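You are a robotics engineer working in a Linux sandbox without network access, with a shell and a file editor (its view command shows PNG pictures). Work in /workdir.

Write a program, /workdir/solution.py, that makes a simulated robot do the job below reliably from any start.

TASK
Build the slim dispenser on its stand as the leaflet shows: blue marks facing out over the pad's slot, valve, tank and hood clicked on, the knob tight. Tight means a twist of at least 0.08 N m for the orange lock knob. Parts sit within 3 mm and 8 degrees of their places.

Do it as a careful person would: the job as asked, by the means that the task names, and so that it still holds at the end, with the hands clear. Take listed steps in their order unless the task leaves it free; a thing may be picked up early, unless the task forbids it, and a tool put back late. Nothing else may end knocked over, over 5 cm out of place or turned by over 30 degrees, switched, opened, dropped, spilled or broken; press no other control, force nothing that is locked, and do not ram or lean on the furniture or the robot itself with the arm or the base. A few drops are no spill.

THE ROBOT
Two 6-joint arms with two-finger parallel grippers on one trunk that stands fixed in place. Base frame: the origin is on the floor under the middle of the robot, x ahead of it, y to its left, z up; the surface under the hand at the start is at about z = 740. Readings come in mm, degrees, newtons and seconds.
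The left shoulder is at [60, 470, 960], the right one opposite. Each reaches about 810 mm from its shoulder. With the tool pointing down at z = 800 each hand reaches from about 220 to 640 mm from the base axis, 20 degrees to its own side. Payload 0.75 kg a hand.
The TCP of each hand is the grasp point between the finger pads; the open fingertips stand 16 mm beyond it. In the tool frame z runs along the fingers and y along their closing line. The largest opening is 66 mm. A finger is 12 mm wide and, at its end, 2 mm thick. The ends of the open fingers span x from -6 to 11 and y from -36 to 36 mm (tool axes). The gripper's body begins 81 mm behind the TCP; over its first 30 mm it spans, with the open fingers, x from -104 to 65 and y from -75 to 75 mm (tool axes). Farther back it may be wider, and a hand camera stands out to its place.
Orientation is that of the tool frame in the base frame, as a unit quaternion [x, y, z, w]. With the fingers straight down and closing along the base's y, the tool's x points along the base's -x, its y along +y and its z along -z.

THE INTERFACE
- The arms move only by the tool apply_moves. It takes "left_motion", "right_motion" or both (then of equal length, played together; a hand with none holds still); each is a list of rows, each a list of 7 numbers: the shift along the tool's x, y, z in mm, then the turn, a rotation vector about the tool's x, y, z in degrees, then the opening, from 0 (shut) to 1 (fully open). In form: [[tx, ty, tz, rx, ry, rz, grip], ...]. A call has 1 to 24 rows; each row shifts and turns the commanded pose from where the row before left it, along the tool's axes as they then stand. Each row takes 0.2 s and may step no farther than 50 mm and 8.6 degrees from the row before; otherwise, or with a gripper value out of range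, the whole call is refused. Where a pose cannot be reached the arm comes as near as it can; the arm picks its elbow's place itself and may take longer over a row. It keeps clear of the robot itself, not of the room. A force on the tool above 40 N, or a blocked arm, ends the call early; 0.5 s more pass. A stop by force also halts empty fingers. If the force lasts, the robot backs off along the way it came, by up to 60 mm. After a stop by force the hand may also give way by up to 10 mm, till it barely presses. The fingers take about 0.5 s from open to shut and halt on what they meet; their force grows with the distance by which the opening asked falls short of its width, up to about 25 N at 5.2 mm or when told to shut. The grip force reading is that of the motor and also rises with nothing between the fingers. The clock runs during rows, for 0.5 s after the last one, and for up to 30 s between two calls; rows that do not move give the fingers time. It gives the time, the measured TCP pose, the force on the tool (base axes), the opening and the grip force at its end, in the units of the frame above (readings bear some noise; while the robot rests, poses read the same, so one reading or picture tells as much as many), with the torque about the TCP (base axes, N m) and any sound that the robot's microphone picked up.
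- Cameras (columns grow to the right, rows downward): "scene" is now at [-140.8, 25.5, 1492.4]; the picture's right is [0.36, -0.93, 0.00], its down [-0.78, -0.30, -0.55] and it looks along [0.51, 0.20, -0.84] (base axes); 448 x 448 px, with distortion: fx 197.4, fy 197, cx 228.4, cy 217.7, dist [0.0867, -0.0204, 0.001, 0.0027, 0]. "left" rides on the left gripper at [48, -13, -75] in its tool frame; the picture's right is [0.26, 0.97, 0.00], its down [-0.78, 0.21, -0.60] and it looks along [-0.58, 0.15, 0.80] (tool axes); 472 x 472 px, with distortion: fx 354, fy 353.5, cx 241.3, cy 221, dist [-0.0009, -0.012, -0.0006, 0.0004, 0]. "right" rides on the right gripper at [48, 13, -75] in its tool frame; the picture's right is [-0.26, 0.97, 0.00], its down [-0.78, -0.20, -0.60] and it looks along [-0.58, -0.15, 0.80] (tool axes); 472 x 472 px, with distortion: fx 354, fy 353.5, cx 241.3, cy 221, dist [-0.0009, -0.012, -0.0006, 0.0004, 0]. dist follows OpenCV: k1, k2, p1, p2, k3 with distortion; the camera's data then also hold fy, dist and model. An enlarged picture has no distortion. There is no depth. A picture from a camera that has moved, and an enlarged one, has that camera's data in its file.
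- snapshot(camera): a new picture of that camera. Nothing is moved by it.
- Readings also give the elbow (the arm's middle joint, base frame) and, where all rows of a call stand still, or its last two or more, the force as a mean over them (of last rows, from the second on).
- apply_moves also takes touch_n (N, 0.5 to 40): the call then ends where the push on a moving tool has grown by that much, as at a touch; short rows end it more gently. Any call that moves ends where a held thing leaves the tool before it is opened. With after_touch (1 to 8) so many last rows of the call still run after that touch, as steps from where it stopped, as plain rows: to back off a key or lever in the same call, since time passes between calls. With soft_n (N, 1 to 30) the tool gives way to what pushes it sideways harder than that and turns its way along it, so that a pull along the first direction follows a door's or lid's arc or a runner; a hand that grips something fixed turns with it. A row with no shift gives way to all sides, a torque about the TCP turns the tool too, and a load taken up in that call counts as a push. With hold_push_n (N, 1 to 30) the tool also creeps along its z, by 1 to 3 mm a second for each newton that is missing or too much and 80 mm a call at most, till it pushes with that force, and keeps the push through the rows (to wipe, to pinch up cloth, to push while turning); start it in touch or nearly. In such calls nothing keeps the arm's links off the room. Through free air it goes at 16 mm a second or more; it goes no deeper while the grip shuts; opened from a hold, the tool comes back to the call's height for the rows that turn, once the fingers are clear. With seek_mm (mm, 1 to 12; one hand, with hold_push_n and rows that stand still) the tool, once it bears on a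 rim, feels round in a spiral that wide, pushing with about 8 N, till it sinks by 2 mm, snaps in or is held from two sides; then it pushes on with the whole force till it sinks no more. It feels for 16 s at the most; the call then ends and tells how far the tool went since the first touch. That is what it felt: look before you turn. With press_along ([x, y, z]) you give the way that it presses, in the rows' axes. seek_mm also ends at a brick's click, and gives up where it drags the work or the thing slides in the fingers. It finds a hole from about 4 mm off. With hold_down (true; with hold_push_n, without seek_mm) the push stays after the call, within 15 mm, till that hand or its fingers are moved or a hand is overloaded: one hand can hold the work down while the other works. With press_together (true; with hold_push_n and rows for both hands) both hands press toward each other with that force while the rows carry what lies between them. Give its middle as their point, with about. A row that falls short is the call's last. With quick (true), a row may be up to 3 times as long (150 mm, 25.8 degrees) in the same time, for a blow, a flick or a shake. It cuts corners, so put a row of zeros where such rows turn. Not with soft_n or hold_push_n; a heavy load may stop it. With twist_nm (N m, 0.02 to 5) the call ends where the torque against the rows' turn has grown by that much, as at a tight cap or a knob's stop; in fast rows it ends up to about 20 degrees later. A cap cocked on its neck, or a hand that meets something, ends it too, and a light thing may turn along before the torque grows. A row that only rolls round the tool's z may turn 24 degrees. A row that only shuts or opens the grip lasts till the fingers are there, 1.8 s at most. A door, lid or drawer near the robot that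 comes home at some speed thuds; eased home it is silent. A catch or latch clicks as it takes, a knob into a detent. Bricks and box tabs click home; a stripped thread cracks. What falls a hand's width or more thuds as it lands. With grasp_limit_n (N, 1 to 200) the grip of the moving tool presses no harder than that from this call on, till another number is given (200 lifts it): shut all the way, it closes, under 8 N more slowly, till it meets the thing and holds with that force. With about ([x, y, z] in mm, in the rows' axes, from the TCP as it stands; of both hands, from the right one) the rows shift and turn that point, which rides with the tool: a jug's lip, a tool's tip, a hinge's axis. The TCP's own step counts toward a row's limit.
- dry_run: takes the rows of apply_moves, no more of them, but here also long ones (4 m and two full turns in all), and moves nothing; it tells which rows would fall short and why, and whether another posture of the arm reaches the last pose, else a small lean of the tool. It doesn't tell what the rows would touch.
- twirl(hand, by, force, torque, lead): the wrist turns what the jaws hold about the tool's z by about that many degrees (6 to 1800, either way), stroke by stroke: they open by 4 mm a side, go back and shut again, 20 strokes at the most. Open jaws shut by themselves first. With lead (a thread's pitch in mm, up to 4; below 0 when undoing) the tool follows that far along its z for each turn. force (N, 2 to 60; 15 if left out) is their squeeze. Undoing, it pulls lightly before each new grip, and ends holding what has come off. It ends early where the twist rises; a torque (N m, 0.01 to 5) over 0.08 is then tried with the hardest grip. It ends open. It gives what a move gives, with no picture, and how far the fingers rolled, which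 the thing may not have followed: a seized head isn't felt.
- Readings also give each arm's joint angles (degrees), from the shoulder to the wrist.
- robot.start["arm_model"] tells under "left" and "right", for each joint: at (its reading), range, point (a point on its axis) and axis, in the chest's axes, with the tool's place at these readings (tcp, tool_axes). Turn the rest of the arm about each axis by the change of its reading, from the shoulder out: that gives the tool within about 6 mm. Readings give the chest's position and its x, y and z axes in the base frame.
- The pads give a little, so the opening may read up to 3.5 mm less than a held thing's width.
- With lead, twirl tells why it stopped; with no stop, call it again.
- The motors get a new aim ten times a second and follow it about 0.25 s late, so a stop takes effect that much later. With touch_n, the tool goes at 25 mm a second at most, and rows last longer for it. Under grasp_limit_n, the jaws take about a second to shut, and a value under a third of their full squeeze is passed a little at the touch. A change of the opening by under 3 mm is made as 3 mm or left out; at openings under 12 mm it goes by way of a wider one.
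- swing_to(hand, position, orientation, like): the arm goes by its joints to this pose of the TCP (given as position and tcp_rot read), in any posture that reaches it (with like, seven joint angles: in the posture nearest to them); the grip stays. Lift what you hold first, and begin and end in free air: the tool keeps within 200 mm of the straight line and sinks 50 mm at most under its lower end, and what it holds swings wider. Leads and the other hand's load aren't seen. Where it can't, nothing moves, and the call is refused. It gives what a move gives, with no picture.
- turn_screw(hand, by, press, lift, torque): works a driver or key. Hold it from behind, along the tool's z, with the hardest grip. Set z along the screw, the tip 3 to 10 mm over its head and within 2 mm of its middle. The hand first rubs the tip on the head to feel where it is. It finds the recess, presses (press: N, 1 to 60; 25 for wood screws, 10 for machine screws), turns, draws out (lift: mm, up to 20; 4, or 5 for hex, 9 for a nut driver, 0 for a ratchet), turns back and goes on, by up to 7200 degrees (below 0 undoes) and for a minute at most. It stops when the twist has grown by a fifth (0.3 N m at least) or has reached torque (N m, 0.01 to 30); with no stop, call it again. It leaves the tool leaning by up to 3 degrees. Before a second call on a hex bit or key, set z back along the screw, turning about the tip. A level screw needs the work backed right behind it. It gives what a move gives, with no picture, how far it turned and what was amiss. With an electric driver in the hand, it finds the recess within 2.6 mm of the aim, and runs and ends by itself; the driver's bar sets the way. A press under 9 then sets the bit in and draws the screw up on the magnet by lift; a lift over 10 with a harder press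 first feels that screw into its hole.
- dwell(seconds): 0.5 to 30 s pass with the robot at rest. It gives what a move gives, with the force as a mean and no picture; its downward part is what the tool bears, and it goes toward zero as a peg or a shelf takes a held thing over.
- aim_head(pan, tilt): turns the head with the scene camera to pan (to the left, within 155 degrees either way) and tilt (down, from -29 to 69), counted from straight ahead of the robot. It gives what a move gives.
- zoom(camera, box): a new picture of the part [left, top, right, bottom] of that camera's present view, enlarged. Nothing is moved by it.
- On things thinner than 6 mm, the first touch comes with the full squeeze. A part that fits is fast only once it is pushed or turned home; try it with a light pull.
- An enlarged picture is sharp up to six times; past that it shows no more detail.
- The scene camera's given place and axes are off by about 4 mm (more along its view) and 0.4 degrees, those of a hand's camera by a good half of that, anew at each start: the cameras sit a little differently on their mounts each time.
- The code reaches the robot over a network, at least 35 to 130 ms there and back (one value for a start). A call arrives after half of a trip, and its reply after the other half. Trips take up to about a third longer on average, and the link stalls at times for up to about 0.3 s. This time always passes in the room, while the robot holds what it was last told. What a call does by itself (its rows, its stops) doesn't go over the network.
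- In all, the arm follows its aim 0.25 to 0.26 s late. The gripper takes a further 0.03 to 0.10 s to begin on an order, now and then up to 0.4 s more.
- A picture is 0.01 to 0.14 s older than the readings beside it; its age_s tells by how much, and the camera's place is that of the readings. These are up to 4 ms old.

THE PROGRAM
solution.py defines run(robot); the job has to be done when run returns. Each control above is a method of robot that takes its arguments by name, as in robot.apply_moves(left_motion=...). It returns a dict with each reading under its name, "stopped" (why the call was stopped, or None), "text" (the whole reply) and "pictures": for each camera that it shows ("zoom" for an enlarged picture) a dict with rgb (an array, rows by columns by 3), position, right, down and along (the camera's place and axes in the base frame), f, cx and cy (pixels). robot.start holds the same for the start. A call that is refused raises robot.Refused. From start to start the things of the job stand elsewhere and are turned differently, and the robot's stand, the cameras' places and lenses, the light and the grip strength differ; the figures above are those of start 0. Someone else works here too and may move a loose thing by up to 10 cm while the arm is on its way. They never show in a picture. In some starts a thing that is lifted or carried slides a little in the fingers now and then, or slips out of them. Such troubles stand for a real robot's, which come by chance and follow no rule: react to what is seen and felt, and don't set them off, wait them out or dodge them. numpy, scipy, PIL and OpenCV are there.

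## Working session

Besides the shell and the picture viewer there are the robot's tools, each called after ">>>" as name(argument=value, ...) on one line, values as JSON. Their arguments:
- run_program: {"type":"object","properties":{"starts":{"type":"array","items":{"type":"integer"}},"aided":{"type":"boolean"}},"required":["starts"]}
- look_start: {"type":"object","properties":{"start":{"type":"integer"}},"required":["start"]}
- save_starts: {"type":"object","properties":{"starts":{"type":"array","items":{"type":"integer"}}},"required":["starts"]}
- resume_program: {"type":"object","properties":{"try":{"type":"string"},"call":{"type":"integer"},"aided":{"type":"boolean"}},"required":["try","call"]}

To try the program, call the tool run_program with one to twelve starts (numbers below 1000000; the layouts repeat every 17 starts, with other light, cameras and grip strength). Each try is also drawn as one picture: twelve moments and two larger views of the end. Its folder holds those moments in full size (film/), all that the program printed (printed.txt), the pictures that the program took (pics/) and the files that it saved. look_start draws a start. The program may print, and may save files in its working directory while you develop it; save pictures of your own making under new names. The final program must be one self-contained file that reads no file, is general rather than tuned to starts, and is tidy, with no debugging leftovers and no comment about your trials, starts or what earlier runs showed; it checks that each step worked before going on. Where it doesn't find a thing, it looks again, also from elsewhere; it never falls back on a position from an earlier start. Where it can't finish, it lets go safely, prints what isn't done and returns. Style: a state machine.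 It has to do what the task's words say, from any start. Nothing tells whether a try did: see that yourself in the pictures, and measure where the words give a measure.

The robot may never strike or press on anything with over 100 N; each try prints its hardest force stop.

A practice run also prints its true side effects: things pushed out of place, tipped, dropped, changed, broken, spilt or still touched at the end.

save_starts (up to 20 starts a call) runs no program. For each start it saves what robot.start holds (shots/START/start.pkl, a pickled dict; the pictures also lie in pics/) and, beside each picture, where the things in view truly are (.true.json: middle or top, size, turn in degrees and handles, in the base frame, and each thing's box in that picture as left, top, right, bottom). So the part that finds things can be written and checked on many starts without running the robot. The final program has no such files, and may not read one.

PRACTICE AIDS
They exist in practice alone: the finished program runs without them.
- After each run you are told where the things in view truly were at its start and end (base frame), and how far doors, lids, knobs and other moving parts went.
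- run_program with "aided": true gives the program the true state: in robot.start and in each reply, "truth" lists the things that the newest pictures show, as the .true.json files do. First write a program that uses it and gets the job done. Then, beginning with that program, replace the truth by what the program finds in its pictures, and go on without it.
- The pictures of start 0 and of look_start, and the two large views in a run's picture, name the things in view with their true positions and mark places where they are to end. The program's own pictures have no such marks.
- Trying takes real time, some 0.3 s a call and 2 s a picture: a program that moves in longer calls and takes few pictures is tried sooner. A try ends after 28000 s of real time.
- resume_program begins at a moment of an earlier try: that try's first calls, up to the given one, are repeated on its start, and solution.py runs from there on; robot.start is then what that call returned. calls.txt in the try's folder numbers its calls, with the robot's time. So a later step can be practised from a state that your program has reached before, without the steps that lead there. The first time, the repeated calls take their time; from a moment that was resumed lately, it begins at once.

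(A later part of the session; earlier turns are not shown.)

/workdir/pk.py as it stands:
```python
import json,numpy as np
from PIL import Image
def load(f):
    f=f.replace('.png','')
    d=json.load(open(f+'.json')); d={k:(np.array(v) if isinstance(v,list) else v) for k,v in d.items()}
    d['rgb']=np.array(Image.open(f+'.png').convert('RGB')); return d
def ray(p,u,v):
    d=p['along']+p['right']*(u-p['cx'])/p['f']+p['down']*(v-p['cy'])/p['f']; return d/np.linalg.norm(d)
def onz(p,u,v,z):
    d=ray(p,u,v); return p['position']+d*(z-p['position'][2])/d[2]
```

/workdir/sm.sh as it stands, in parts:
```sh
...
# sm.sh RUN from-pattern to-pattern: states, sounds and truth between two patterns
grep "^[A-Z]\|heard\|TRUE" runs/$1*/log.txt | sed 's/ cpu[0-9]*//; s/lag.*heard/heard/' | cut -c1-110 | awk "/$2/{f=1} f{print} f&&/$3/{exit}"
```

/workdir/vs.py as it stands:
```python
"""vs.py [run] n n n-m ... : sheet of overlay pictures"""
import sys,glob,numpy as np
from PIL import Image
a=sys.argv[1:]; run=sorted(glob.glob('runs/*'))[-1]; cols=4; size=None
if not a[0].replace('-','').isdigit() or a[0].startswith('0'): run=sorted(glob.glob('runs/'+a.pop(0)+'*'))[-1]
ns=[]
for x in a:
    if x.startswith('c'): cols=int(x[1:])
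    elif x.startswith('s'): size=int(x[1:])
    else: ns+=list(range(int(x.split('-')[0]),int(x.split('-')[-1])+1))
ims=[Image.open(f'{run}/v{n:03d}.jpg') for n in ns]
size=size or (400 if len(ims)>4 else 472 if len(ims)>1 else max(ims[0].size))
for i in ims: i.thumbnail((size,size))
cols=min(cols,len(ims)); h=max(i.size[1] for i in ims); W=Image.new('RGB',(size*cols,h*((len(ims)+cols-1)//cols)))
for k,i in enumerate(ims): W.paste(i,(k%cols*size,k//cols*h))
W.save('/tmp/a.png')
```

```bash
cd /workdir; cat src/h_world.py
```

```text
# --------------------------------------------------------------------------- the bench as the robot knows it

SEEN = 0.45                             # a fit with this score confirms a thing where it was expected
FOUND = 0.55                            # and with this one a thing that was searched for, or one that is easily mistaken
FAINT = 0.5                             # the stand is dark on dark, so it is found with less
MISTAKABLE = ('stand', 'pad')
SCENERY = ('leaflet', 'neighbour')      # known only well enough to keep clear of them
SLIDING = np.diag([7, 1, 7, 2, 8, 2]) ** 2              # how a part may shift between the pads, in the tool's axes
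TRUNK = Solid((200, 700), 0, 828, (-28, 0))


class World:
    def __init__(self, robot):
        self.link, self.belief = Link(robot), Belief()
        self.hands = [Hand(self.link, self.belief, side) for side in ('left', 'right')]
        kinds = dict(FIXTURES, **PARTS, neighbour=NEIGHBOUR)
        self.things = {name: Thing(self.belief, name, kind) for name, kind in kinds.items()}
        self.stand = self.things['stand']
        self.head = self.outline = None

    def other(self, hand):
        return self.hands[hand is self.hands[0]]

    def known(self, without=()):
        return [thing for thing in self.things.values() if thing.found and thing not in without]

    def seat(self, part):
        return self.stand.pose @ part.kind.seat

    def astray(self, part):
        """How far the middle of a part is from where it belongs."""
        return np.linalg.norm(part.middle - apply(self.seat(part), part.shape.middle))

    def blockers(self, lens_frame, without=()):
        return [(thing.shape, thing.pose) for thing in self.known(without)] + [
            blocker for hand in self.hands for blocker in hand.blockers(lens_frame is hand.camera)]

    # ----------------------------------------------------------------------- looking

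    def doubt(self, thing, camera):
        """By how many mm a thing may lie off where a camera expects it."""
        return np.sqrt(np.linalg.eigvalsh(self.belief.between(thing, camera, thing.middle)[1][:3, :3])[-1])

    def match(self, view, frame, shape, blockers, doubt, guesses=(), possible=lambda T: True):
        """The best fit of a shape near to where its frame is believed to be, or to other guesses. It counts in its
        favour that much of the shape shows and in the right colours, and against it that it lies far off."""
        T, middle = frame.pose, apply(frame.pose, shape.middle)
        cover = 2 * self.belief.between(frame, view.frame, middle)[1] + doubt
        reach = 3 * np.sqrt(np.linalg.eigvalsh(cover[:3, :3])[-1])
        fits = [Fit(view, shape, guess, cover, T, blockers, (12, 8, 6, 4, 2, 2)) for guess in [T, *guesses]]
        for guess in [T, *guesses]:
            sight = apply(guess, shape.middle) - view.eye
            for _, ray in slide(view, shape, guess, reach, blockers, 3 if guess is T else 1):
                aside = np.linalg.norm(np.cross(ray, unit(apply(fits[0].pose, shape.middle) - view.eye))) * view.f
                if aside > 3 or guess is not T:
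                    start = pose(ray * np.linalg.norm(sight) - sight) @ guess
                    fits.append(Fit(view, shape, start, cover, T, blockers, (9, 6, 4, 3, 2, 2)))

        def evidence(fit):
            step = change(shape, T, fit.pose)
            support = (fit.edges * (0.3 + 0.7 * fit.paint) - 0.25) * np.sqrt(fit.share_seen + 0.01)
            return support - 0.004 * step @ np.linalg.solve(cover, step)

        return max(fits, key=lambda fit: (possible(fit.pose), evidence(fit)))

    def rematch(self, view, hand, blockers, fit):
        """A better fit of a held part, if there is one that has it slid or tipped between the pads, or back where it was."""
        part, tool, ray = hand.held, hand.pose, unit(hand.held.middle - view.eye)
        ways = lever(part.middle - apply(tool, TIP)) @ np.kron(np.eye(2), tool[:3, :3])
        guesses = [changed(part.shape, part.pose, np.r_[ray * mm, 0, 0, 0] + ways[:, 4] * degrees)
                   for mm in (-6, 0, 6, 12, 18) for degrees in (-8, 0, 8)]
        guesses += [raised(part.pose, -mm) for mm in range(3, 22, 3)] + [tool @ T for T in part.holds]
        slid = self.match(view, part, part.shape, blockers, ways @ SLIDING @ ways.T, guesses, hand.pinches)
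        wanted = max(fit.likeness + 0.08 + 2 * max(fit.paint - slid.paint - 0.1, 0), FOUND)
        if slid.likeness < wanted or slid.share_seen < 0.6 * fit.share_seen or not hand.pinches(slid.pose):
            return fit
        part.holds = part.holds[:2] + [part.local]
        part.loosen(ways @ SLIDING @ ways.T, part.middle)
        return slid

    def observe(self, view, thing):
        """Measures a thing in a view. True where it shows, False where it is missing, None where one can't tell."""
        blockers = self.blockers(view.frame, [thing])
        trace = Trace(view, thing.shape, thing.pose, blockers)
        enough = 0.04 if self.doubt(thing, view.frame) < 2.5 else 0.15
        if trace.share_seen < enough or len(trace.points) < 18:
            return None
        fit = self.match(view, thing, thing.shape, blockers, spread(0.5, 0.5))
        holder = next((hand for hand in self.hands if hand.held is thing and hand.camera is view.frame), None)
        if holder and (thing.holds or fit.likeness < max(FOUND, thing.scores.get(view.frame, 0) - 0.1)):
            fit = self.rematch(view, holder, blockers, fit)
        thing.scores[view.frame] = fit.likeness
        if fit.likeness < (FOUND if thing.name in MISTAKABLE else SEEN) or fit.share_seen < 0.8 * enough:
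            missing = trace.share_seen > 0.5 or (holder is not None and fit.likeness < 0.35)
            thing.misses += missing
            return False if missing else None
        thing.misses = 0
        self.belief.absorb(thing, view, thing.shape, fit)
        self.check_way(view, thing, blockers, fit)
        return True

    def check_way(self, view, thing, blockers, fit):
        """Settles which way round a thing lies, where its outline leaves that open."""
        if thing.sure < 1 and thing.name in MARKS:
            self.check_mark(view, thing, blockers)
        if thing.sure < 1 and thing.name in WAISTS and view.frame is not self.head.frame:
            self.check_ends(view, thing, blockers, fit)

    def check_ends(self, view, thing, blockers, fit):
        """Turns the idea of a thing end for end where, over all close views so far, it fits better so."""
        starts = [fit.pose @ shift(z=2 * WAISTS[thing.name] + mm) @ spin(x=180) for mm in (-1.5, 0, 1.5)]
        fits = [Fit(view, thing.shape, T, spread(1.5, 3.0), blockers=blockers, reaches=(14, 10, 6, 4, 2, 2)) for T in starts]
        other = max(fits, key=merit)
        if min(other.share_seen, fit.share_seen) > 0.5:
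            thing.sure += 3 * (fit.likeness - other.likeness)
        if thing.sure < -0.1:
            thing.sure = -thing.sure
            thing.put(other.pose, spread(2.0, 2.0), thing.parent)

    def check_mark(self, view, thing, blockers):
        """Turns the idea of a thing round where its blue mark proves to be on the other side. Glare can hide a mark,
        so one that has been seen is not doubted again."""
        blue, squarely = [], unit(thing.middle - view.eye) @ thing.pose[:3, 0] > 0.3
        for T in (thing.pose, thing.pose @ spin(z=180)):
            points = apply(T, MARKS[thing.name])
            uv = view.project(points)[0]
            seen = view.within(uv) & ~blocked(view.eye, points, blockers) & (unit(points[0] - view.eye) @ T[:3, 0] > 0.12)
            blue.append(agreement(view.colours(uv[seen]), 'blue', 1.0).mean() if seen.sum() > 4 else np.nan)
        thing.sure = float(blue[0] > 0.6 or blue[1] > 0.6)
        if (blue[0] < 0.1 and squarely) or blue[1] > 0.6:
            thing.put(thing.pose @ spin(z=180), spread(2.0, 2.0), thing.parent)

    def look(self, lens, things, focus=None):
        """Takes a picture of the things, or of the points in focus, and measures them in it, the best seen first.
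        The stand cannot move, so a hand that misses it is not where it seems."""
        for hand in self.hands:
            hand.drift()
        margin = 4 + 2.5 * max(self.doubt(thing, lens.frame) for thing in things)
        view = lens.view(np.concatenate([thing.corners for thing in things]) if focus is None else focus, margin)
        shown = {t: len(Trace(view, t.shape, t.pose, self.blockers(view.frame, [t]), 8.0).points) for t in things}
        seen = {thing: self.observe(view, thing) for thing in sorted(things, key=shown.get, reverse=True)}
        for hand in self.hands:
            if hand.lens is lens and seen.get(self.stand) is False:
                hand.joints.distrust()
                seen = {thing: self.observe(view, thing) for thing in sorted(seen, key=lambda thing: thing is not self.stand)}
        return seen[things[0]]

    def orient(self, hand, without):
        """Finds anew where a hand is, from the things that its camera has in sight. Tells whether there are any."""
        things = [thing for thing in self.known(without) if thing.name not in SCENERY
                  and hand.lens.covers(thing.corners, 0.6) and gap(hand.camera.pose, thing.pose)[0] < 400]
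        if things:
            hand.joints.distrust()
            self.look(hand.lens, things)
        return bool(things)

    def gauge(self, hand):
        """Finds how the hand's camera sits, from where the fingers show in it."""
        wanted = 2
        for width, likeness in ((60, 0.75), (24, 0.75), (45, 0.7), (34, 0.65), (54, FOUND)):
            hand.arm.set_opening(width)
            shape = finger_shape(hand.width)
            view = hand.lens.view(apply(hand.pose, shape.points[shape.points[:, 2] > -22]), 8)
            guesses = [hand.pose @ pose(step) for step in product((-4, 4), repeat=3)]
            fit = self.match(view, hand.tool, shape, (), spread(0.5, 0.5), guesses)
            if fit.likeness > likeness:
                self.belief.absorb(hand.tool, view, shape, fit)
                wanted -= 1
            if not wanted:
                break

    # ----------------------------------------------------------------------- finding things

    def panorama(self, pan=6):
        """A sharp picture of the whole bench from the head."""
        if self.head is None:
            self.link.call('aim_head', pan=pan, tilt=48)
            picture = self.link.snapshot('scene')
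            frame = Frame(self.belief, camera_of(picture), None, np.diag([3, 3, 6, 0.35, 0.35, 0.35]) ** 2)
            self.head = Lens(self.link, 'scene', picture, frame)
        side = self.head.size // 5 + 1
        corners = [np.array([u, v]) * side + self.head.size // 2 for v in (-1, 0) for u in (-1.5, -0.5, 0.5)]
        return View(joined([self.link.zoom('scene', [*c, *(c + side)]) for c in corners]), self.head.frame)

    def inset(self, places):
        """How far places lie inside the stand's work place or, till the stand is found, inside the bench as it shows."""
        if self.stand.found:
            local = apply(inv(self.stand.pose), places)[..., :2]
            return np.minimum(local - WORK_PLACE[0], WORK_PLACE[1] - local).min(-1)
        along = np.roll(self.outline, -1, axis=0) - self.outline
        inward = along[:, ::-1] * (-1, 1) / np.linalg.norm(along, axis=1)[:, None]
        inward *= np.sign(np.einsum('ij,ij->i', self.outline.mean(0) - self.outline, inward))[:, None]
        inside = (places[..., :2] @ inward.T - np.einsum('ij,ij->i', self.outline, inward)).min(-1)
        return np.minimum(inside, 900 - np.hypot(places[..., 0], places[..., 1]))

    def adopt(self, view, thing, fit, cover, shape=None):
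        """Starts a thing anew from a fit that a search gave."""
        if fit is None or merit(fit) < (FAINT if thing is self.stand else FOUND):
            return False
        thing.put(fit.pose, cover)
        thing.sure, thing.scores[view.frame] = 0.0, merit(fit)
        self.belief.absorb(thing, view, shape or thing.shape, fit)
        self.check_way(view, thing, self.blockers(view.frame, [thing]), fit)
        return True

    def seek(self, view, thing, kind=None):
        """Searches a view for a thing on the free parts of the table that it sees steeply enough, in its usual rest first."""
        def vacant(places):
            steep = view.eye[2] - places[..., 2] > 0.45 * np.linalg.norm(places - view.eye, axis=-1)
            return steep & (np.minimum(self.inset(places), self.spare(places)) > 0)

        kind, blockers = kind or thing.kind, self.blockers(view.frame, [thing])
        fits = hunt(view, kind, kind.rests[:kind.usual], vacant, blockers)[:1]
        if not fits or merit(fits[0]) < CLEAR:
            fits += hunt(view, kind, kind.rests[kind.usual:], vacant, blockers)[:1]
        return self.adopt(view, thing, max(fits, key=merit, default=None), lying_cover(20.0, 15.0), kind.shape)

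    def landing(self, points, ray, steps, room, without):
        """The step along a ray at which the points first come that near to the table or to a thing."""
        moved_on = points + steps[:, None, None] * ray
        return ray * steps[np.argmax(np.minimum(self.spare(moved_on, without), moved_on[..., 2] - TABLE).min(1) < room)]

    def rummage(self, view, part):
        """Searches for a part that has fallen: askew on its seat, or turned anyhow near its last known place, also
        on top of other things. Tells whether that gave a clearly better fit than the one there was."""
        kind, shape, without = part.kind, part.shape, [part, self.things['leaflet']]
        blockers, wanted = self.blockers(view.frame, [part]), max(part.found * part.scores.get(view.frame, 0), FOUND) + 0.1
        if wanted > 0.9:
            return False
        rays = [unit(spot - view.eye) for spot in blobs(view, kind.main, kind.size, TABLE, lambda places: True, (), 60)]
        places = [view.eye + self.landing(view.eye, ray, np.arange(100, 1500, 5.0), shape.radius / 2, without) for ray in rays]
        places = [p for p in places if np.linalg.norm((p - part.middle)[:2]) < 170 and not blocked(view.eye, p[None], blockers)[0]]
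        starts = [pose(self.landing(apply(T, kind.surface), unit(place - view.eye), np.arange(-80, 120, 2.0), -3, without)) @ T
                  for place in places[:5] for T in tumbled(view, kind, place)]
        askew = [changed(shape, self.seat(part) @ spin(z=z), np.array([0, 0, 8, x, y, 0]))
                 for x, y, z in product((-24, -8, 8, 24), (-24, -8, 8, 24), kind.yaws(15))]
        starts += likeliest(view, shape, askew, 25, 30)
        fits = [Fit(view, shape, T, spread(6.0, 10.0), blockers=blockers, reaches=(9, 6, 4, 3, 2, 2)) for T in starts]
        fits = [fit for fit in fits if merit(fit) > wanted]
        best = max(fits, key=lambda fit: merit(fit) * breadth(view, shape, fit.pose) ** 0.5, default=None)
        return self.adopt(view, part, best, spread(8.0, 8.0))

    def seek_fixtures(self, view):
        if self.outline is None:
            self.outline = table_outline(view)
        if not self.stand.found:
            if not self.seek(view, self.stand):
                return
            self.things['neighbour'].put(self.stand.pose, spread(0, 0), self.stand)
        leaflet = self.things['leaflet']
        if not leaflet.found:
            starts = [self.stand.pose @ shift(200) @ spin(z=yaw) for yaw in range(-15, 16, 5)]
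            fit = best_placed(view, leaflet.shape, starts, 130, self.blockers(view.frame), (20, 12, 7, 4, 2))
            if fit and fit.score > 0.3:
                leaflet.put(fit.pose, spread(0, 0), self.stand)
        for name, stored in STORED.items():
            fixture = self.things[name]
            if not fixture.found and self.seek(view, fixture, loaded(name)):
                for part, T in stored.items():
                    self.things[part].put(fixture.pose @ T, spread(0.5, 1.0), fixture)

    def seek_at(self, view, part, fixture, place):
        """Looks for a part at a place of a fixture."""
        last, part.sure = part.pose, 0.0
        part.put(fixture.pose @ place, spread(2.5, 2.0), fixture)
        fit = self.match(view, part, part.shape, self.blockers(view.frame, [part]), spread(0.5, 0.5))
        part.scores[view.frame] = merit(fit)
        if merit(fit) > FOUND:
            self.belief.absorb(part, view, part.shape, fit)
        else:
            part.lose(last)
        return part.found

    def credible(self, lens, part):
        """Whether a find also shows clearly in a closer look, and lies where there is room for it."""
        if not self.look(lens, [part]) or part.scores[lens.frame] < FOUND:
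            return False
        points = apply(part.pose, part.kind.surface)
        fitted = part.parent is not None or self.astray(part) < 25
        return fitted or min(self.spare(points, [part]).min(), self.inset(points).min()) > -4

    def scan(self, hand, part, fallen):
        """Searches all that a hand's camera sees for a part; after a doubtful find, that place is searched closely."""
        if self.stand.found and hand.lens.covers(self.stand.corners):
            self.look(hand.lens, [self.stand])
        hand.drift()
        for closely in (False, True):
            view = hand.lens.view(part.corners, 55) if closely else hand.lens.view()
            self.search(view, [part.name], part)
            if fallen:
                self.rummage(view, part)
            if not part.found or self.credible(hand.lens, part):
                return
            part.found = False

    def search(self, view, names, due=None):
        """Checks these parts in a view and searches it for those that are not where they were. The one that is due
        may also be on its seat, and one that is kept in a rack may still be there, either way round."""
        self.seek_fixtures(view)
        parts = sorted((self.things[name] for name in names), key=lambda part: -part.shape.radius)
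        for part in parts:
            part.found = part.found and self.observe(view, part) is not False
        for part in parts:
            places = [(self.stand, part.kind.seat)] * (part is due) + [
                (self.things[name], spin(z=yaw) @ stored[part.name])
                for name, stored in STORED.items() if part.name in stored and self.things[name].found for yaw in (0, 180)]
            if self.stand.found and not part.found and not any(self.seek_at(view, part, *place) for place in places):
                self.seek(view, part)

    # ----------------------------------------------------------------------- keeping clear

    def spare(self, points, without=(), needs=0.0):
        """The room that each point has to spare from the things on the bench, counted up to 50 mm."""
        flat = points.reshape(-1, 3)
        least = np.full(len(flat), 50.0) + needs
        for thing in self.known(without):
            near = np.nonzero(np.linalg.norm(flat - thing.middle, axis=1) < thing.shape.radius + least + 5)[0]
            for solid in thing.kind.solids if len(near) else ():
                least[near] = np.minimum(least[near], solid.distance(thing.pose, flat[near]))
        return (least - needs).reshape(points.shape[:-1])

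    def clearance(self, hand, q, width, without=(), load=np.zeros((0, 3)), other_at=None):
        """Room to spare round an arm in a posture, with a load given as points in the tool's frame."""
        T = hand.at(q)
        points, needs = gripper_points(width)
        centres, radii = hand.spheres(q)
        points, needs = np.r_[apply(T, np.r_[points, load]), centres[5:12]], np.r_[needs, np.zeros(len(load)), radii[5:12]]
        spare = min(self.spare(points, without, needs).min(), (points[:, 2] - needs).min() - TABLE)
        other = self.other(hand)
        far_centres, far_radii = other.spheres(other.q if other_at is None else other_at)
        apart = (np.linalg.norm(centres[:, None] - far_centres, axis=2) - radii[:, None] - far_radii).min() - 15
        base = apply(T, gripper_points(width)[0]) - hand.chain.shoulder
        own = np.hypot(np.hypot(base[:, 0], base[:, 1]), np.maximum(base[:, 2], 0)).min() - 125
        return min(spare, apart, own, (TRUNK.distance(np.eye(4), points) - needs).min())

    def room(self, hand):
        """Room to spare round an arm and its load where they are."""
        return self.clearance(hand, hand.q, hand.width, [hand.held], hand.load())

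    def route(self, hand, goal):
        """Postures that lead to the goal, by the shortest of the ways with ample room, or else with less."""
        start, without, load = hand.q, [hand.held], hand.load()
        ends = [(hand.at(q)[:3, 3], self.clearance(hand, q, hand.width, without, load)) for q in (start, goal)]

        def passable(a, b, room, leeway):
            shares = np.linspace(0, 1, 2 * len(hand.arm.sweep(a, b, 50.0)) + 1)[1:]
            for share in sorted(shares, key=lambda s: s * 7 % 1):
                q = a + share * (b - a)
                wanted = min([room] + [spare - leeway + 0.15 * np.linalg.norm(hand.at(q)[:3, 3] - at) for at, spare in ends])
                if self.clearance(hand, q, hand.width, without, load) < wanted:
                    return False
            return True

        def over(q):
            T = hand.at(q)
            inward = unit((hand.chain.shoulder - T[:3, 3]) * (1, 1, 0))
            lifted = [hand.posture(pose(inward * back + UP * up) @ T)
                      for up in (40, 90, 150, 230, 300) for back in (0, 0.4 * up, up)]
            return [q] + [p for p in lifted + [hand.posture(backed(T, 60))] if p is not None]

        def length(postures):
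            return sum(np.abs((b - a) * (1, 1.5, 1, 0.2, 0.3, 0.1)).sum() for a, b in zip(postures, postures[1:]))

        ways = sorted(([start, a, *via, b, goal] for a in over(start) for b in over(goal) for via in ([], [hand.home])), key=length)
        for room, leeway in ((18, 1.5), (10, 3), (4, 6)):
            legs = {}
            for way in ways:
                pairs = [(a, b) for a, b in zip(way, way[1:]) if a is not b]
                for a, b in sorted(pairs, key=lambda pair: (legs.get((id(pair[0]), id(pair[1])), True), length(pair))):
                    if (id(a), id(b)) not in legs:
                        legs[id(a), id(b)] = passable(a, b, room, leeway)
                    if not legs[id(a), id(b)]:
                        break
                else:
                    return [b for _, b in pairs]
        raise Setback('no clear way for the %s arm' % hand.side)

    def travel(self, hand, T, check=None):
        goal = hand.posture(T)
        if goal is None:
            raise Setback('a pose lies out of reach')
        hand.swing(self.route(hand, goal), check)

    def park(self, hand):
        if np.abs(hand.q - hand.home).max() > 8:
            hand.swing(self.route(hand, hand.home))
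```

```bash
cd /workdir; python vs.py 091_start193 126 132 133 135 137 144 147 153 c4 s330
```

```text
(no output)
```

View /tmp/a.png

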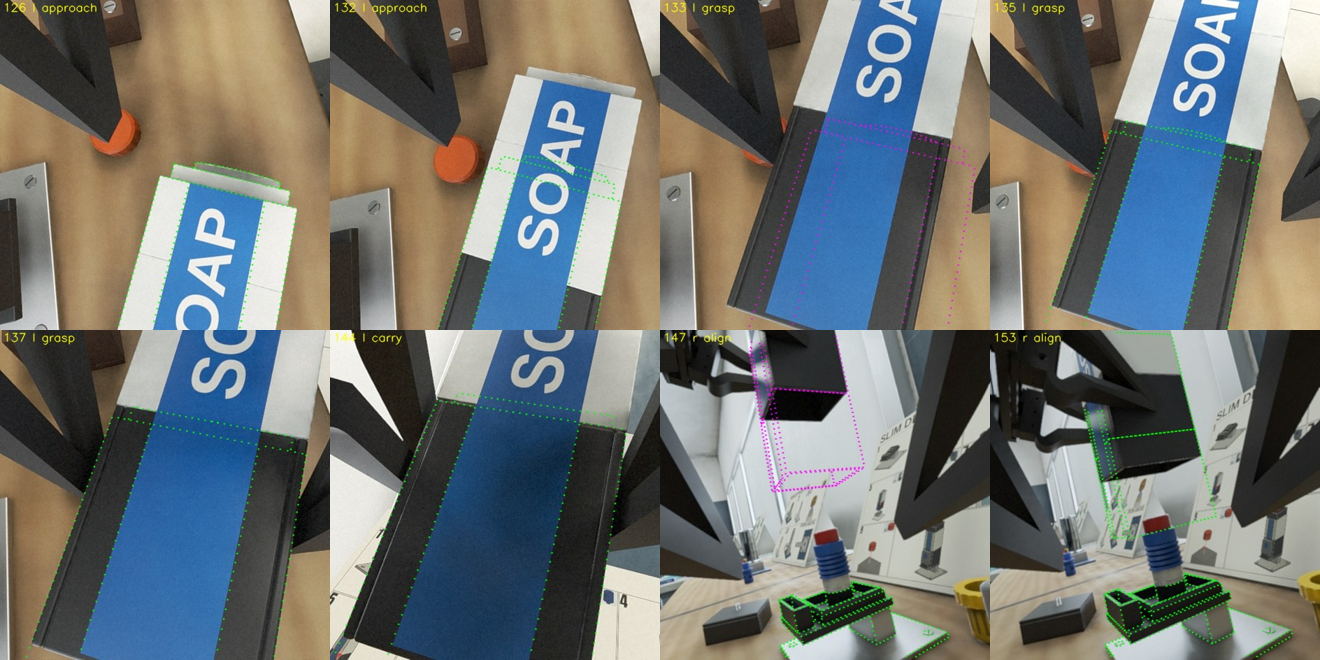

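```bash
cd /workdir; cat src/c_vision.py
```

```text
# --------------------------------------------------------------------------- pictures

PAINTS = dict(                          # ranges of hue, saturation and value
    blue=((203, 236), (0.36, 2), (0.15, 2)), brown=((10, 29), (0.3, 0.72), (0.05, 0.52)),
    dark=((-99, 999), (-1, 0.48), (-1, 0.5)), grey=((-99, 999), (-1, 0.24), (0.26, 0.82)),
    sheen=((-99, 999), (-1, 0.2), (-1, 0.66)), steel=((-99, 999), (-1, 0.23), (0.2, 2)), white=((-99, 999), (-1, 0.25), (0.45, 2)),
    orange=((10, 31), (0.64, 2), (0.33, 2)), peach=((8, 28), (0.3, 2), (0.76, 2)),
    red=((-12, 10), (0.55, 2), (0.15, 2)),
    yellow=((32, 60), (0.65, 2), (0.15, 2)), wood=((28, 47), (0.22, 0.66), (0.3, 2)))
GLARED = dict(dark='sheen', orange='peach')             # what flat tops turn into under a lamp
CLEAR = 0.7                             # a fit of this merit ends a search
SHRINK = 3                              # coarse searches run on a picture this many times smaller


def agreement(hsv, paint, slack=0.0):
    """How well colours agree with a paint, from 0 to 1. Slack allows for deep shade, coloured light and glare."""
    low, high = np.array(PAINTS[paint], np.float32).T
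    inside = np.minimum(hsv - low + np.float32([8, 0.15, 0.3]) * slack, high - hsv + np.float32([8, 0.15, 0]) * slack)
    glare = agreement(hsv, GLARED[paint]) if paint in GLARED else 0
    if paint == 'dark' and slack:
        glare = np.maximum(glare, 0.6 * agreement(hsv, 'steel'))
    return np.maximum(np.clip(inside / np.float32([4, 0.08, 0.08]) + 0.5, 0, 1).min(-1), glare)


def white_balance(rgb):
    """Gains that take a strong colour cast out of a camera's pictures, going by the brightest pale things in one."""
    pixels = cv2.blur(rgb, (3, 3)).reshape(-1, 3) + 1.0
    brightness = pixels.sum(1) * (np.ptp(pixels, axis=1) < 0.33 * pixels.max(1)) * (pixels.max(1) < 250)
    white = np.median(pixels[np.argsort(-brightness)[:np.count_nonzero(brightness) // 7 + 1]], axis=0)
    cast = np.clip(white / white[1], 0.85, 1.2)
    return np.clip(cast, (0.99, 1, 0.94), (1.035, 1, 0.995)) / cast


class Fixed:
    def __init__(self, T):
        self.pose = T


class View:
    """One picture without distortion; `frame.pose` tells where its camera is."""

    def __init__(self, picture, frame=None):
        self.rgb = np.ascontiguousarray(picture['rgb'])
        self.f, self.centre = float(picture['f']), np.array([picture['cx'], picture['cy']], float)
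        self.size = np.array(self.rgb.shape[1::-1])
        self.frame = frame or Fixed(camera_of(picture))
        self.soft = cv2.GaussianBlur(self.rgb.astype(np.float32), (0, 0), 0.8)
        self.hsv = cv2.cvtColor(self.soft / 255, cv2.COLOR_RGB2HSV)
        self.hsv[..., 0] = wrap(self.hsv[..., 0] - 120) + 120
        self.maps = {}

    @property
    def camera(self):
        return self.frame.pose

    @property
    def eye(self):
        return self.camera[:3, 3]

    def project(self, points):
        local = apply(inv(self.camera), points)
        depth = np.maximum(local[..., 2], 1.0)
        return self.centre + self.f * local[..., :2] / depth[..., None], depth

    def ray(self, uv):
        aside = (np.asarray(uv) - self.centre) / self.f
        ray = aside @ self.camera[:3, :2].T + self.camera[:3, 2]
        return ray / np.linalg.norm(ray, axis=-1, keepdims=True)

    def at_height(self, uv, z):
        ray = self.ray(uv)
        return self.eye + ray * (z - self.eye[2]) / np.minimum(ray[..., 2:], -0.01)

    def within(self, uv, margin=3):
        return ((uv > margin) & (uv < self.size - 1 - margin)).all(-1)

    def paint(self, name):
        if name not in self.maps:
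            self.maps[name] = agreement(self.hsv, name)
        return self.maps[name]

    def colours(self, uv):
        u, v = uv.round().astype(int).T
        return self.hsv[v, u]

    def coarse(self, name):
        """A shrunken map with a blank border, of a paint or of the edges across one of eight directions."""
        if ('coarse', name) not in self.maps:
            found = self.edge_maps() if name not in PAINTS else {name: shrunk(self.paint(name))}
            self.maps.update({('coarse', key): np.pad(m, 200) for key, m in found.items()})
        return self.maps['coarse', name]

    def edge_maps(self):
        small = shrunk(np.sqrt(self.soft + 4) * 16)
        gx, gy = cv2.Sobel(small, cv2.CV_32F, 1, 0) / 8, cv2.Sobel(small, cv2.CV_32F, 0, 1) / 8
        best = (gx ** 2 + gy ** 2).argmax(2)[..., None]
        gx, gy = np.take_along_axis(gx, best, 2)[..., 0], np.take_along_axis(gy, best, 2)[..., 0]
        power, way = gx ** 2 + gy ** 2, np.arctan2(gy, gx)
        power = power / (power + 4.0 ** 2)
        return {k: cv2.GaussianBlur(power * (np.cos(way - k * np.pi / 8) ** 6 - 0.22), (0, 0), 0.8) for k in range(8)}


def blocked(eye, points, blockers):
    """Which points lie behind any of the blockers, given as pairs of shape and pose."""
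    hidden = np.zeros(len(points), bool)
    for shape, T in blockers:
        source, local = apply(inv(T), eye), apply(inv(T), points)
        rays = local - source
        share = np.clip(rays @ (shape.middle - source) / (rays ** 2).sum(1), 0, 1)
        near = ~hidden & (np.linalg.norm(source + share[:, None] * rays - shape.middle, axis=1) < shape.radius)
        if near.any():
            hidden[near] = shape.hides(source, local[near])
    return hidden


def shrunk(image):
    rows, columns = np.array(image.shape[:2]) // SHRINK
    return cv2.resize(image[:rows * SHRINK, :columns * SHRINK], (columns, rows), interpolation=cv2.INTER_AREA)


def camera_of(picture):
    u, _, vt = np.linalg.svd(np.c_[picture['right'], picture['down'], picture['along']])
    return pose(picture['position'], u @ vt)


def joined(tiles):
    """One picture out of several enlarged parts of the same view."""
    f = np.mean([t['f'] for t in tiles])
    corners = np.array([[(0 - t['cx'], 0 - t['cy']), np.array(t['rgb'].shape[1::-1]) - (t['cx'], t['cy'])] for t in tiles])
    corners = corners * f / np.array([t['f'] for t in tiles])[:, None, None]
    low, high = corners[:, 0].min(0), corners[:, 1].max(0)
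    rgb = np.zeros((*(high - low).astype(int)[::-1], 3), np.uint8)
    for tile, corner in zip(tiles, corners[:, 0]):
        cv2.warpAffine(tile['rgb'], np.c_[np.eye(2) * f / tile['f'], corner - low], rgb.shape[1::-1], rgb,
                       cv2.INTER_LINEAR, cv2.BORDER_TRANSPARENT)
    return dict(tiles[0], rgb=rgb, f=f, cx=-low[0], cy=-low[1])


# --------------------------------------------------------------------------- fitting shapes to pictures

class Trace:
    """The visible edges of a shape in one view, with the picture's edges found near them."""

    def __init__(self, view, shape, T, blockers=(), spacing=5.0, margin=3):
        eye = apply(inv(T), view.eye)
        depth = np.linalg.norm(eye - shape.middle)
        self.edges, self.shares = shape.edge_samples(eye, max(spacing * depth / view.f, shape.radius / 45))
        points, ways = shape.on_edges(self.edges, self.shares)
        own = ~shape.hides(eye, points)
        keep = own & view.within(view.project(apply(T, points))[0], margin)
        keep[keep] = ~blocked(view.eye, apply(T, points[keep]), blockers)
        self.share_seen = keep.sum() / max(own.sum(), 1)
        self.view, self.points, self.ways = view, points[keep], ways[keep]
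        self.edges, self.shares = self.edges[keep], self.shares[keep]
        self.place(T)

    def place(self, T):
        self.uv = self.view.project(apply(T, self.points))[0]
        along = self.view.project(apply(T, self.points + 0.1 * self.ways))[0] - self.uv
        self.along = along / np.maximum(np.linalg.norm(along, axis=1), 1e-9)[:, None]
        self.across = self.along[:, ::-1] * (1, -1)

    def search(self, reach, keep=4):
        """Finds the strongest steps in colour across each edge, up to `reach` pixels from it."""
        steps = np.arange(-reach - 2, reach + 3, dtype=float)
        grid = self.uv[:, None] + steps[None, :, None] * self.across[:, None]
        profile = sum(cv2.remap(self.view.soft, (grid + t * self.along[:, None]).astype(np.float32), None,
                                cv2.INTER_LINEAR, borderMode=cv2.BORDER_REPLICATE) for t in (-3, -1.5, 0, 1.5, 3)) / 5
        slope = np.linalg.norm(profile[:, 2:] - profile[:, :-2], axis=2) / 2
        left, mid, right = slope[:, :-2], slope[:, 1:-1], slope[:, 2:]
        peaks = np.where((mid >= left) & (mid > right), mid, 0) * 8 / np.sqrt(profile[:, 2:-2].mean(2) + 4)
        best = np.argsort(-peaks, axis=1)[:, :keep]
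        fine = (left - right) / np.minimum(2 * (left - 2 * mid + right), -1e-6)
        self.offsets = steps[2:-2][best] + np.clip(np.take_along_axis(fine, best, 1), -0.5, 0.5)
        height = np.take_along_axis(peaks, best, 1)
        self.strength = height ** 2 / (height ** 2 + 3.0 ** 2) * np.sqrt(height / np.maximum(height[:, :1], 1e-6))

    def errors(self, points, scale):
        """Signed distances in pixels from the projected points to the likeliest found edges, and their weights."""
        moved_by = np.einsum('ij,ij->i', self.view.project(points)[0] - self.uv, self.across)
        errors = self.offsets - moved_by[:, None]
        weights = self.strength / (1 + (errors / scale) ** 2) ** 2
        best = weights.argmax(1)[:, None]
        return np.take_along_axis(errors, best, 1)[:, 0], np.take_along_axis(weights, best, 1)[:, 0]

    def slopes(self, points, pivot):
        """Change of those distances per mm of shift and per degree of turn about the pivot."""
        camera = self.view.camera
        local = apply(inv(camera), points)
        g = np.c_[self.across, -np.einsum('ij,ij->i', self.across, local[:, :2]) / local[:, 2]]
        g = (g * self.view.f / local[:, 2:]) @ camera[:3, :3].T
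        return np.c_[g, np.radians(np.cross(points - pivot, g))]


def painted(view, shape, T, blockers, count=80):
    """Pixels that should show the shape's faces, with their paints."""
    points, paints = shape.face_samples(apply(inv(T), view.eye), count)
    points = apply(T, points)
    keep = ~blocked(view.eye, points, blockers)
    return view.project(points[keep])[0], paints[keep]


def change(shape, A, B):
    """Shift of the shape's middle and turn about it, from pose A to pose B."""
    return np.r_[apply(B, shape.middle) - apply(A, shape.middle), turn_of(B @ inv(A))]


def changed(shape, T, step):
    return pose(step[:3]) @ turned_about(T, apply(T, shape.middle), turn(step[3:]))


class Fit:
    """A shape's pose fitted to the edges in a view, starting at T. `cover` is the covariance of its change from
    the prior pose. `weight` and `pull` hold what the picture alone says, as a quadratic about the result."""

    def __init__(self, view, shape, T, cover, prior=None, blockers=(), reaches=(10, 6, 4, 2)):
        prior = T if prior is None else prior
        stiffness = np.linalg.inv(cover + np.eye(6) * 1e-6)
        self.pose, self.score, self.likeness, self.share_seen = T, 0.0, 0.0, 0.0
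        self.edges = self.paint = 0.0
        per_mm = view.f / view.project(apply(T, shape.middle))[1]
        for i, reach in enumerate(reaches):
            if i % 2 == 0:
                trace = Trace(view, shape, T, blockers)
            if len(trace.points) < 12:
                return
            trace.place(T)
            trace.search(reach)
            for scale in (0.8, 0.6, 0.4, 0.4):
                points = apply(T, trace.points)
                errors, weights = trace.errors(points, max(reach * scale, 0.25 * per_mm, 1.0))
                J = trace.slopes(points, apply(T, shape.middle))
                weights = weights / ((0.6 * reach) ** 2 + (0.3 * per_mm) ** 2)
                self.weight, pull = J.T @ (J * weights[:, None]), J.T @ (errors * weights)
                step = np.linalg.solve(stiffness + self.weight, pull - stiffness @ change(shape, prior, T))
                T, self.pull = changed(shape, T, step), pull - self.weight @ step
        self.pose, self.share_seen = T, trace.share_seen
        self.edges = float(trace.errors(apply(T, trace.points), max(2.0, 0.45 * per_mm))[1].mean())
        spots, paints = painted(view, shape, T, blockers)
        inside = view.within(spots, 0)
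        colours, paints = view.colours(spots[inside]), paints[inside]
        strict, self.paint = (sum(agreement(colours[paints == paint], paint, slack).sum() for paint in set(paints))
                              / max(len(paints), 1) for slack in (0.0, 1.0))
        self.score = self.edges * min(1.0, strict + 0.2)
        self.likeness = self.edges * min(1.0, self.paint + 0.4)


def slide(view, shape, T, reach_mm, blockers=(), count=3):
    """Slides the shape's edges and paints over the picture. Returns the best scores, each with the ray on which
    the shape's middle then lies."""
    uv, depth = view.project(apply(T, shape.middle))
    reach = int(min(reach_mm * view.f / depth / SHRINK, 60)) + 1
    trace = Trace(view, shape, T, blockers, 6.0, -reach * SHRINK // 2)
    spots, paints = painted(view, shape, T, blockers, 50)
    if len(trace.points) < 10 or not len(spots):
        return []
    ways = np.round(np.arctan2(trace.across[:, 1], trace.across[:, 0]) / np.pi * 8).astype(int) % 8
    score = np.zeros((2 * reach + 1,) * 2, np.float32)
    for places, names, weight in ((trace.uv, ways, 1.0), (spots, paints, 0.5)):
        corners = np.round(np.clip(places + 0.5, -300, view.size + 300) / SHRINK - 0.5).astype(int) + 200 - reach
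        for (u, v), name in zip(corners, names):
            score += view.coarse(name)[v:v + 2 * reach + 1, u:u + 2 * reach + 1] * (weight / len(names))
    found = []
    for _ in range(count):
        v, u = np.unravel_index(score.argmax(), score.shape)
        found.append((float(score[v, u]) * trace.share_seen ** 0.3, view.ray(uv + (np.array([u, v]) - reach) * SHRINK)))
        score[max(v - 3, 0):v + 4, max(u - 3, 0):u + 4] = -1
    return found


def blobs(view, paint, size, height, allowed, blockers, count):
    """Places at that height where a patch of the paint, about that many mm across, stands out."""
    depth = np.linalg.norm(view.at_height(view.size / 2, height) - view.eye)
    sigma = 0.3 * size * view.f / depth / SHRINK
    small = shrunk(view.paint(paint))

    def beneath(where, z=height):
        return view.at_height((np.argwhere(where)[:, ::-1] + 0.5) * SHRINK, z)

    small[small > 0] *= allowed(beneath(small > 0))
    small[small > 0] *= ~blocked(view.eye, beneath(small > 0, TABLE - 3), blockers)
    strength = cv2.GaussianBlur(small, (0, 0), sigma) - 0.6 * cv2.GaussianBlur(small, (0, 0), 2.5 * sigma)
    peaks = (strength > 0.06) & (strength == cv2.dilate(strength, np.ones((2 * int(sigma) + 3,) * 2)))
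    return beneath(peaks)[np.argsort(-strength[peaks])[:count]]


def table_outline(view):
    """The outline of the bench's top in the base frame's x and y."""
    wood = cv2.morphologyEx(shrunk(agreement(view.hsv, 'wood', 0.4)), cv2.MORPH_OPEN, np.ones((5, 5))) > 0.7
    _, labels, sizes, _ = cv2.connectedComponentsWithStats(wood.astype(np.uint8))
    large = 1 + np.nonzero(sizes[1:, cv2.CC_STAT_AREA] > 0.03 * wood.sum())[0]
    corners = cv2.convexHull(np.argwhere(np.isin(labels, large))[:, ::-1].astype(np.int32))[:, 0]
    return view.at_height((corners + 0.5) * SHRINK, TABLE)[:, :2]


def lying_cover(mm=15.0, degrees=8.0):
    return np.diag([mm, mm, 0.3, 0.1, 0.1, degrees]) ** 2


def best_placed(view, shape, starts, reach_mm, blockers, reaches=(7, 5, 3, 2)):
    """The best fit of a shape that keeps its height and tilt, out of several rough poses."""
    candidates = []
    for T in starts:
        middle = apply(T, shape.middle)
        candidates += [(score, pose(view.eye + ray * (middle[2] - view.eye[2]) / ray[2] - middle) @ T)
                   for score, ray in slide(view, shape, T, reach_mm, blockers, 2)]
    candidates.sort(key=lambda candidate: -candidate[0])
    fits = [Fit(view, shape, T, lying_cover(), blockers=blockers, reaches=reaches) for _, T in candidates[:6]]
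    return max(fits, key=merit, default=None)


def merit(fit):
    return fit.score * min(1.0, 0.4 + fit.share_seen)


def breadth(view, shape, T):
    """How large a shape shows, as the side in mm of a square of that area. Narrow outlines often fit by chance."""
    uv, depth = view.project(apply(T, shape.points))
    return np.sqrt(cv2.contourArea(cv2.convexHull(uv.astype(np.float32)))) * depth.mean() / view.f


def likeliest(view, shape, poses, reach_mm, count):
    """Slides each of the poses to where it suits the picture best, and gives the best ones that differ in their turn."""
    candidates, chosen = [], []
    for T in poses:
        sight = apply(T, shape.middle) - view.eye
        candidates += [(score * breadth(view, shape, T) ** 0.5, pose(ray * np.linalg.norm(sight) - sight) @ T)
                   for score, ray in slide(view, shape, T, reach_mm, (), 1)]
    for _, T in sorted(candidates, key=lambda candidate: -candidate[0]):
        if len(chosen) < count and all(gap(T, other)[1] > 9 for other in chosen):
            chosen.append(T)
    return chosen


def tumbled(view, kind, place):
    """Rough poses for a thing that lies at about that place, turned anyhow."""
    tilts = [spin(z=137.5 * i) @ spin(y=np.degrees(np.arccos((i + 0.5) / 24 - 1))) for i in range(48)]
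    turns = [tilt @ spin(z=z) for tilt in tilts for z in kind.yaws(30)]
    poses = likeliest(view, kind.shape, [pose(place - apply(T, kind.heart)) @ T for T in turns], 10 + kind.size / 2, 30)
    poses = [changed(kind.shape, T, np.r_[0, 0, 0, step]) for T in poses for step in product((-7, 7), repeat=3)]
    return likeliest(view, kind.shape, poses, 12, 16)


def hunt(view, kind, rests, allowed, blockers):
    """Fits for a thing that lies somewhere on the table in one of the given ways, the best first."""
    shape, heart, size, fits = kind.shape, kind.heart, kind.size, []
    for rest in rests:
        turned = [spin(z=yaw) @ rest for yaw in (range(0, 360, 12) if abs(rest[2, 2]) < 0.99 else kind.yaws(12))]
        for place in blobs(view, kind.main, size, TABLE + apply(rest, heart)[2], allowed, blockers, 14):
            fit = best_placed(view, shape, [pose(place - apply(T, heart)) @ T for T in turned], 10 + size / 2, blockers)
            if fit and allowed(apply(fit.pose, shape.middle)):
                fits.append(fit)
                if merit(fit) > CLEAR:
                    break
    return sorted(fits, key=merit, reverse=True)
```

```bash
cd /workdir; sed -n '729,850p' runs/091_start193/log.txt | sed 's/ cpu[0-9]*//' | grep -v "^  t[0-9]" | grep -v "True \(hood\|pad\|strainer\|knob\|rack\|holder\)" | cut -c1-170 | head -60; grep -h "^\(CLICK\|RELEASE\)" runs/08[38]*/log.txt runs/091*/log.txt | tr -d '[]' | awk '$3<8 && $4<-2.5' | head; grep -n "def fits" -A22 dev.py
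```

```text
SCOUT #456
      168 True stand s=0.68 p=0.92 v=0.61 d=[-11.6   3.9  -4.9   0.9   1.    0.2] 
      169 True tank s=0.69 p=0.98 v=1.00 d=[ 2.5  2.3 -5.5 -0.2  1.2  0.6]  seat[ 9.9 -0.3  7.7] [ 0.3 16.3  4. ]
      seek tank False None
      170 True tank s=0.71 p=0.98 v=1.00 d=[-0.5  2.6 -0.6 -0.2  0.2  0.2]  seat[9.6 0.6 7. ] [ 0.4 16.5  4.1]
      seek tank False (0.36, array([459.8,  89.7, 768. ]), array([ 0.2, -1. ,  0. ]))
      seek tank False None
      172 False stand s=0.53 p=0.91 v=0.82 d=[ 0.1  1.3 -4.   0.1 -0.1 -0.4] 
      172 False stand s=0.53 p=0.91 v=0.81 d=[ 0.1  1.2 -4.2  0.2 -0.1 -0.4] 
      seek tank False (np.float64(0.51), array([405.5, 144.9, 768. ]), array([0., 1., 0.]))
      seek tank False None
      174 False stand s=0.50 p=0.98 v=0.88 d=[-2.2  2.9 -0.   0.   0.2 -0.1] 
      174 False stand s=0.50 p=0.98 v=0.87 d=[-2.2  3.1 -0.1 -0.1  0.2 -0.1] 
      seek tank False (np.float64(0.18), array([ 231.3, -238.7,  816. ]), array([-0.,  0., -1.]))
      seek tank True (0.72, array([454.4,  94.9, 854.1]), array([0.3, 0.1, 0.9]))
      176 True tank s=0.65 p=0.99 v=1.00 d=[ 0.4  1.7 -0.5  3.3 -0.7 -1.8]  seat[ 5.5 -4.3  4.7] [-2.7 17.9  4.5]
      seek tank False (np.float64(0.28), array([556.4,  89.2, 768. ]), array([-0.,  1.,  0.]))
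      seek tank False None
      178 False stand s=0.49 p=0.90 v=0.62 d=[-8.8  2.3 -3.   0.1  0.6 -0.3] 
      178 False stand s=0.49 p=0.90 v=0.62 d=[-8.8  2.3 -3.   0.1  0.6 -0.3] 
      seek tank False (np.float64(0.35), array([486.3, -33.2, 816. ]), array([ 0., -0., -1.]))
      seek tank False None
      180 True stand s=0.58 p=0.94 v=0.92 d=[-9.6  0.9 -0.3  0.1  1.1 -0.2] 
      seek tank False (np.float64(0.39), array([572.3, 278.2, 816. ]), array([ 0., -0., -1.]))
      FLIPPED tank
      seek tank True (0.73, array([455.5,  96.9, 857. ]), array([0.3, 0. , 1. ]))
      182 True tank s=0.54 p=0.97 v=0.98 d=[ 3.2  1.1  2.6  0.6 -0.   0.7]  seat[12.9  1.4  9.3] [ 0.9 15.5  7.5]
      seek tank False None
      seek tank False None
      seek tank False (0.29, array([635. , 276.1, 773. ]), array([-1., -0., -0.]))
      seek tank False None
      185 None stand s=0.18 p=1.00 v=0.20 d=[-1.8 -0.3 -0.1  0.1  0.2  0.2] 
      seek tank False (np.float64(0.34), array([ 562. , -115.1,  768. ]), array([ 1. , -0.3,  0. ]))
      seek tank True (0.67, array([599.2, 172.2, 817.5]), array([-0.6,  0. , -0.8]))
      187 True tank s=0.66 p=0.96 v=0.79 d=[-0.6  0.9 -0.3 -1.3 -1.4 -0.9]  at[598.8 172.9 817.6]
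      188 False valve s=0.02 p=0.00 v=1.00 d=[-0. -0. -0.  0.  0.  0.]  seat[0.2 0.2 0.1] [-0.  0.  0.]
      188 True tank s=0.55 p=0.90 v=0.92 d=[-0.9 -4.7  0.3 -0.4  0.3 -0.2]  at[598.  168.4 818. ]
      seek valve False None
      seek valve False None
SCOUT #503
      189 True stand s=0.57 p=0.97 v=0.87 d=[-2.9 -5.6 -1.4 -0.3 -0.1 -0.2] 
      seek valve False None
      seek valve False None
      191 False stand s=0.54 p=0.90 v=0.83 d=[ 0.  -1.9 -0.2 -0.2 -0.1 -0.1] 
      191 False stand s=0.53 p=0.90 v=0.83 d=[ 0.  -2.  -0.3 -0.2 -0.2 -0.1] 
      seek valve False None
      seek valve False None
      193 False stand s=0.51 p=0.98 v=0.88 d=[-2.7  1.6 -0.4  0.1  0.3  0.2] 
      193 False stand s=0.51 p=0.98 v=0.88 d=[-2.7  1.6 -0.4 -0.   0.3  0.2] 
      seek valve False None
      seek valve False None
      195 True stand s=0.61 p=0.85 v=0.87 d=[-1.8 -3.9 -0.7 -0.5  0.2 -0.3] 
      seek valve False None
      seek valve False None
      197 True stand s=0.56 p=0.99 v=0.78 d=[ 0.6  4.4  0.6  0.4 -0.4  0. ] 
      seek valve False None
      seek valve False None
      seek valve False None
      seek valve False None
      200 None stand s=0.19 p=0.95 v=0.21 d=[-0.7 -1.8  0.1 -0.4  0.2  0.3] 
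RELEASE hood  2.9 -2.7  3.9 3 cpu166 #517
CLICK tank   4.7 -11.6   1.6 1 cpu245 #440
RELEASE tank   7.3 -28.5   4.  1 cpu245 #442
RELEASE hood  2.  -2.9  1.6 3 cpu189 #495
51:def fits(run,name,states=None):
52-    run=sorted(glob.glob('/workdir/runs/'+run+'*'))[-1]; fs=sorted(glob.glob(run+'/pics/*zoom*.png'),key=lambda f:int(os.path.basename(f).split('_')[0])); out=[]
53-    K={**PARTS,**FIXTURES,'neighbour':NEIGHBOUR}
54-    for r in pickle.load(open(run+'/fits.pkl','rb')):
55-        if r['name']==name and (states is None or r['state'] in states):
56-            v=View(picview(fs[r['z']]),Fixed(r['camera'])); v.n=r['n']; v.like=r['like']
57-            v.blockers=[(BODY_SHAPE if n=='BODY' else LIMB_SHAPE if n=='LIMB' else K[n].shape if isinstance(n,str) else finger_shape(n),T) for n,T in r['blockers']]
58-            out.append([v,r['T']])
59-    return out
```

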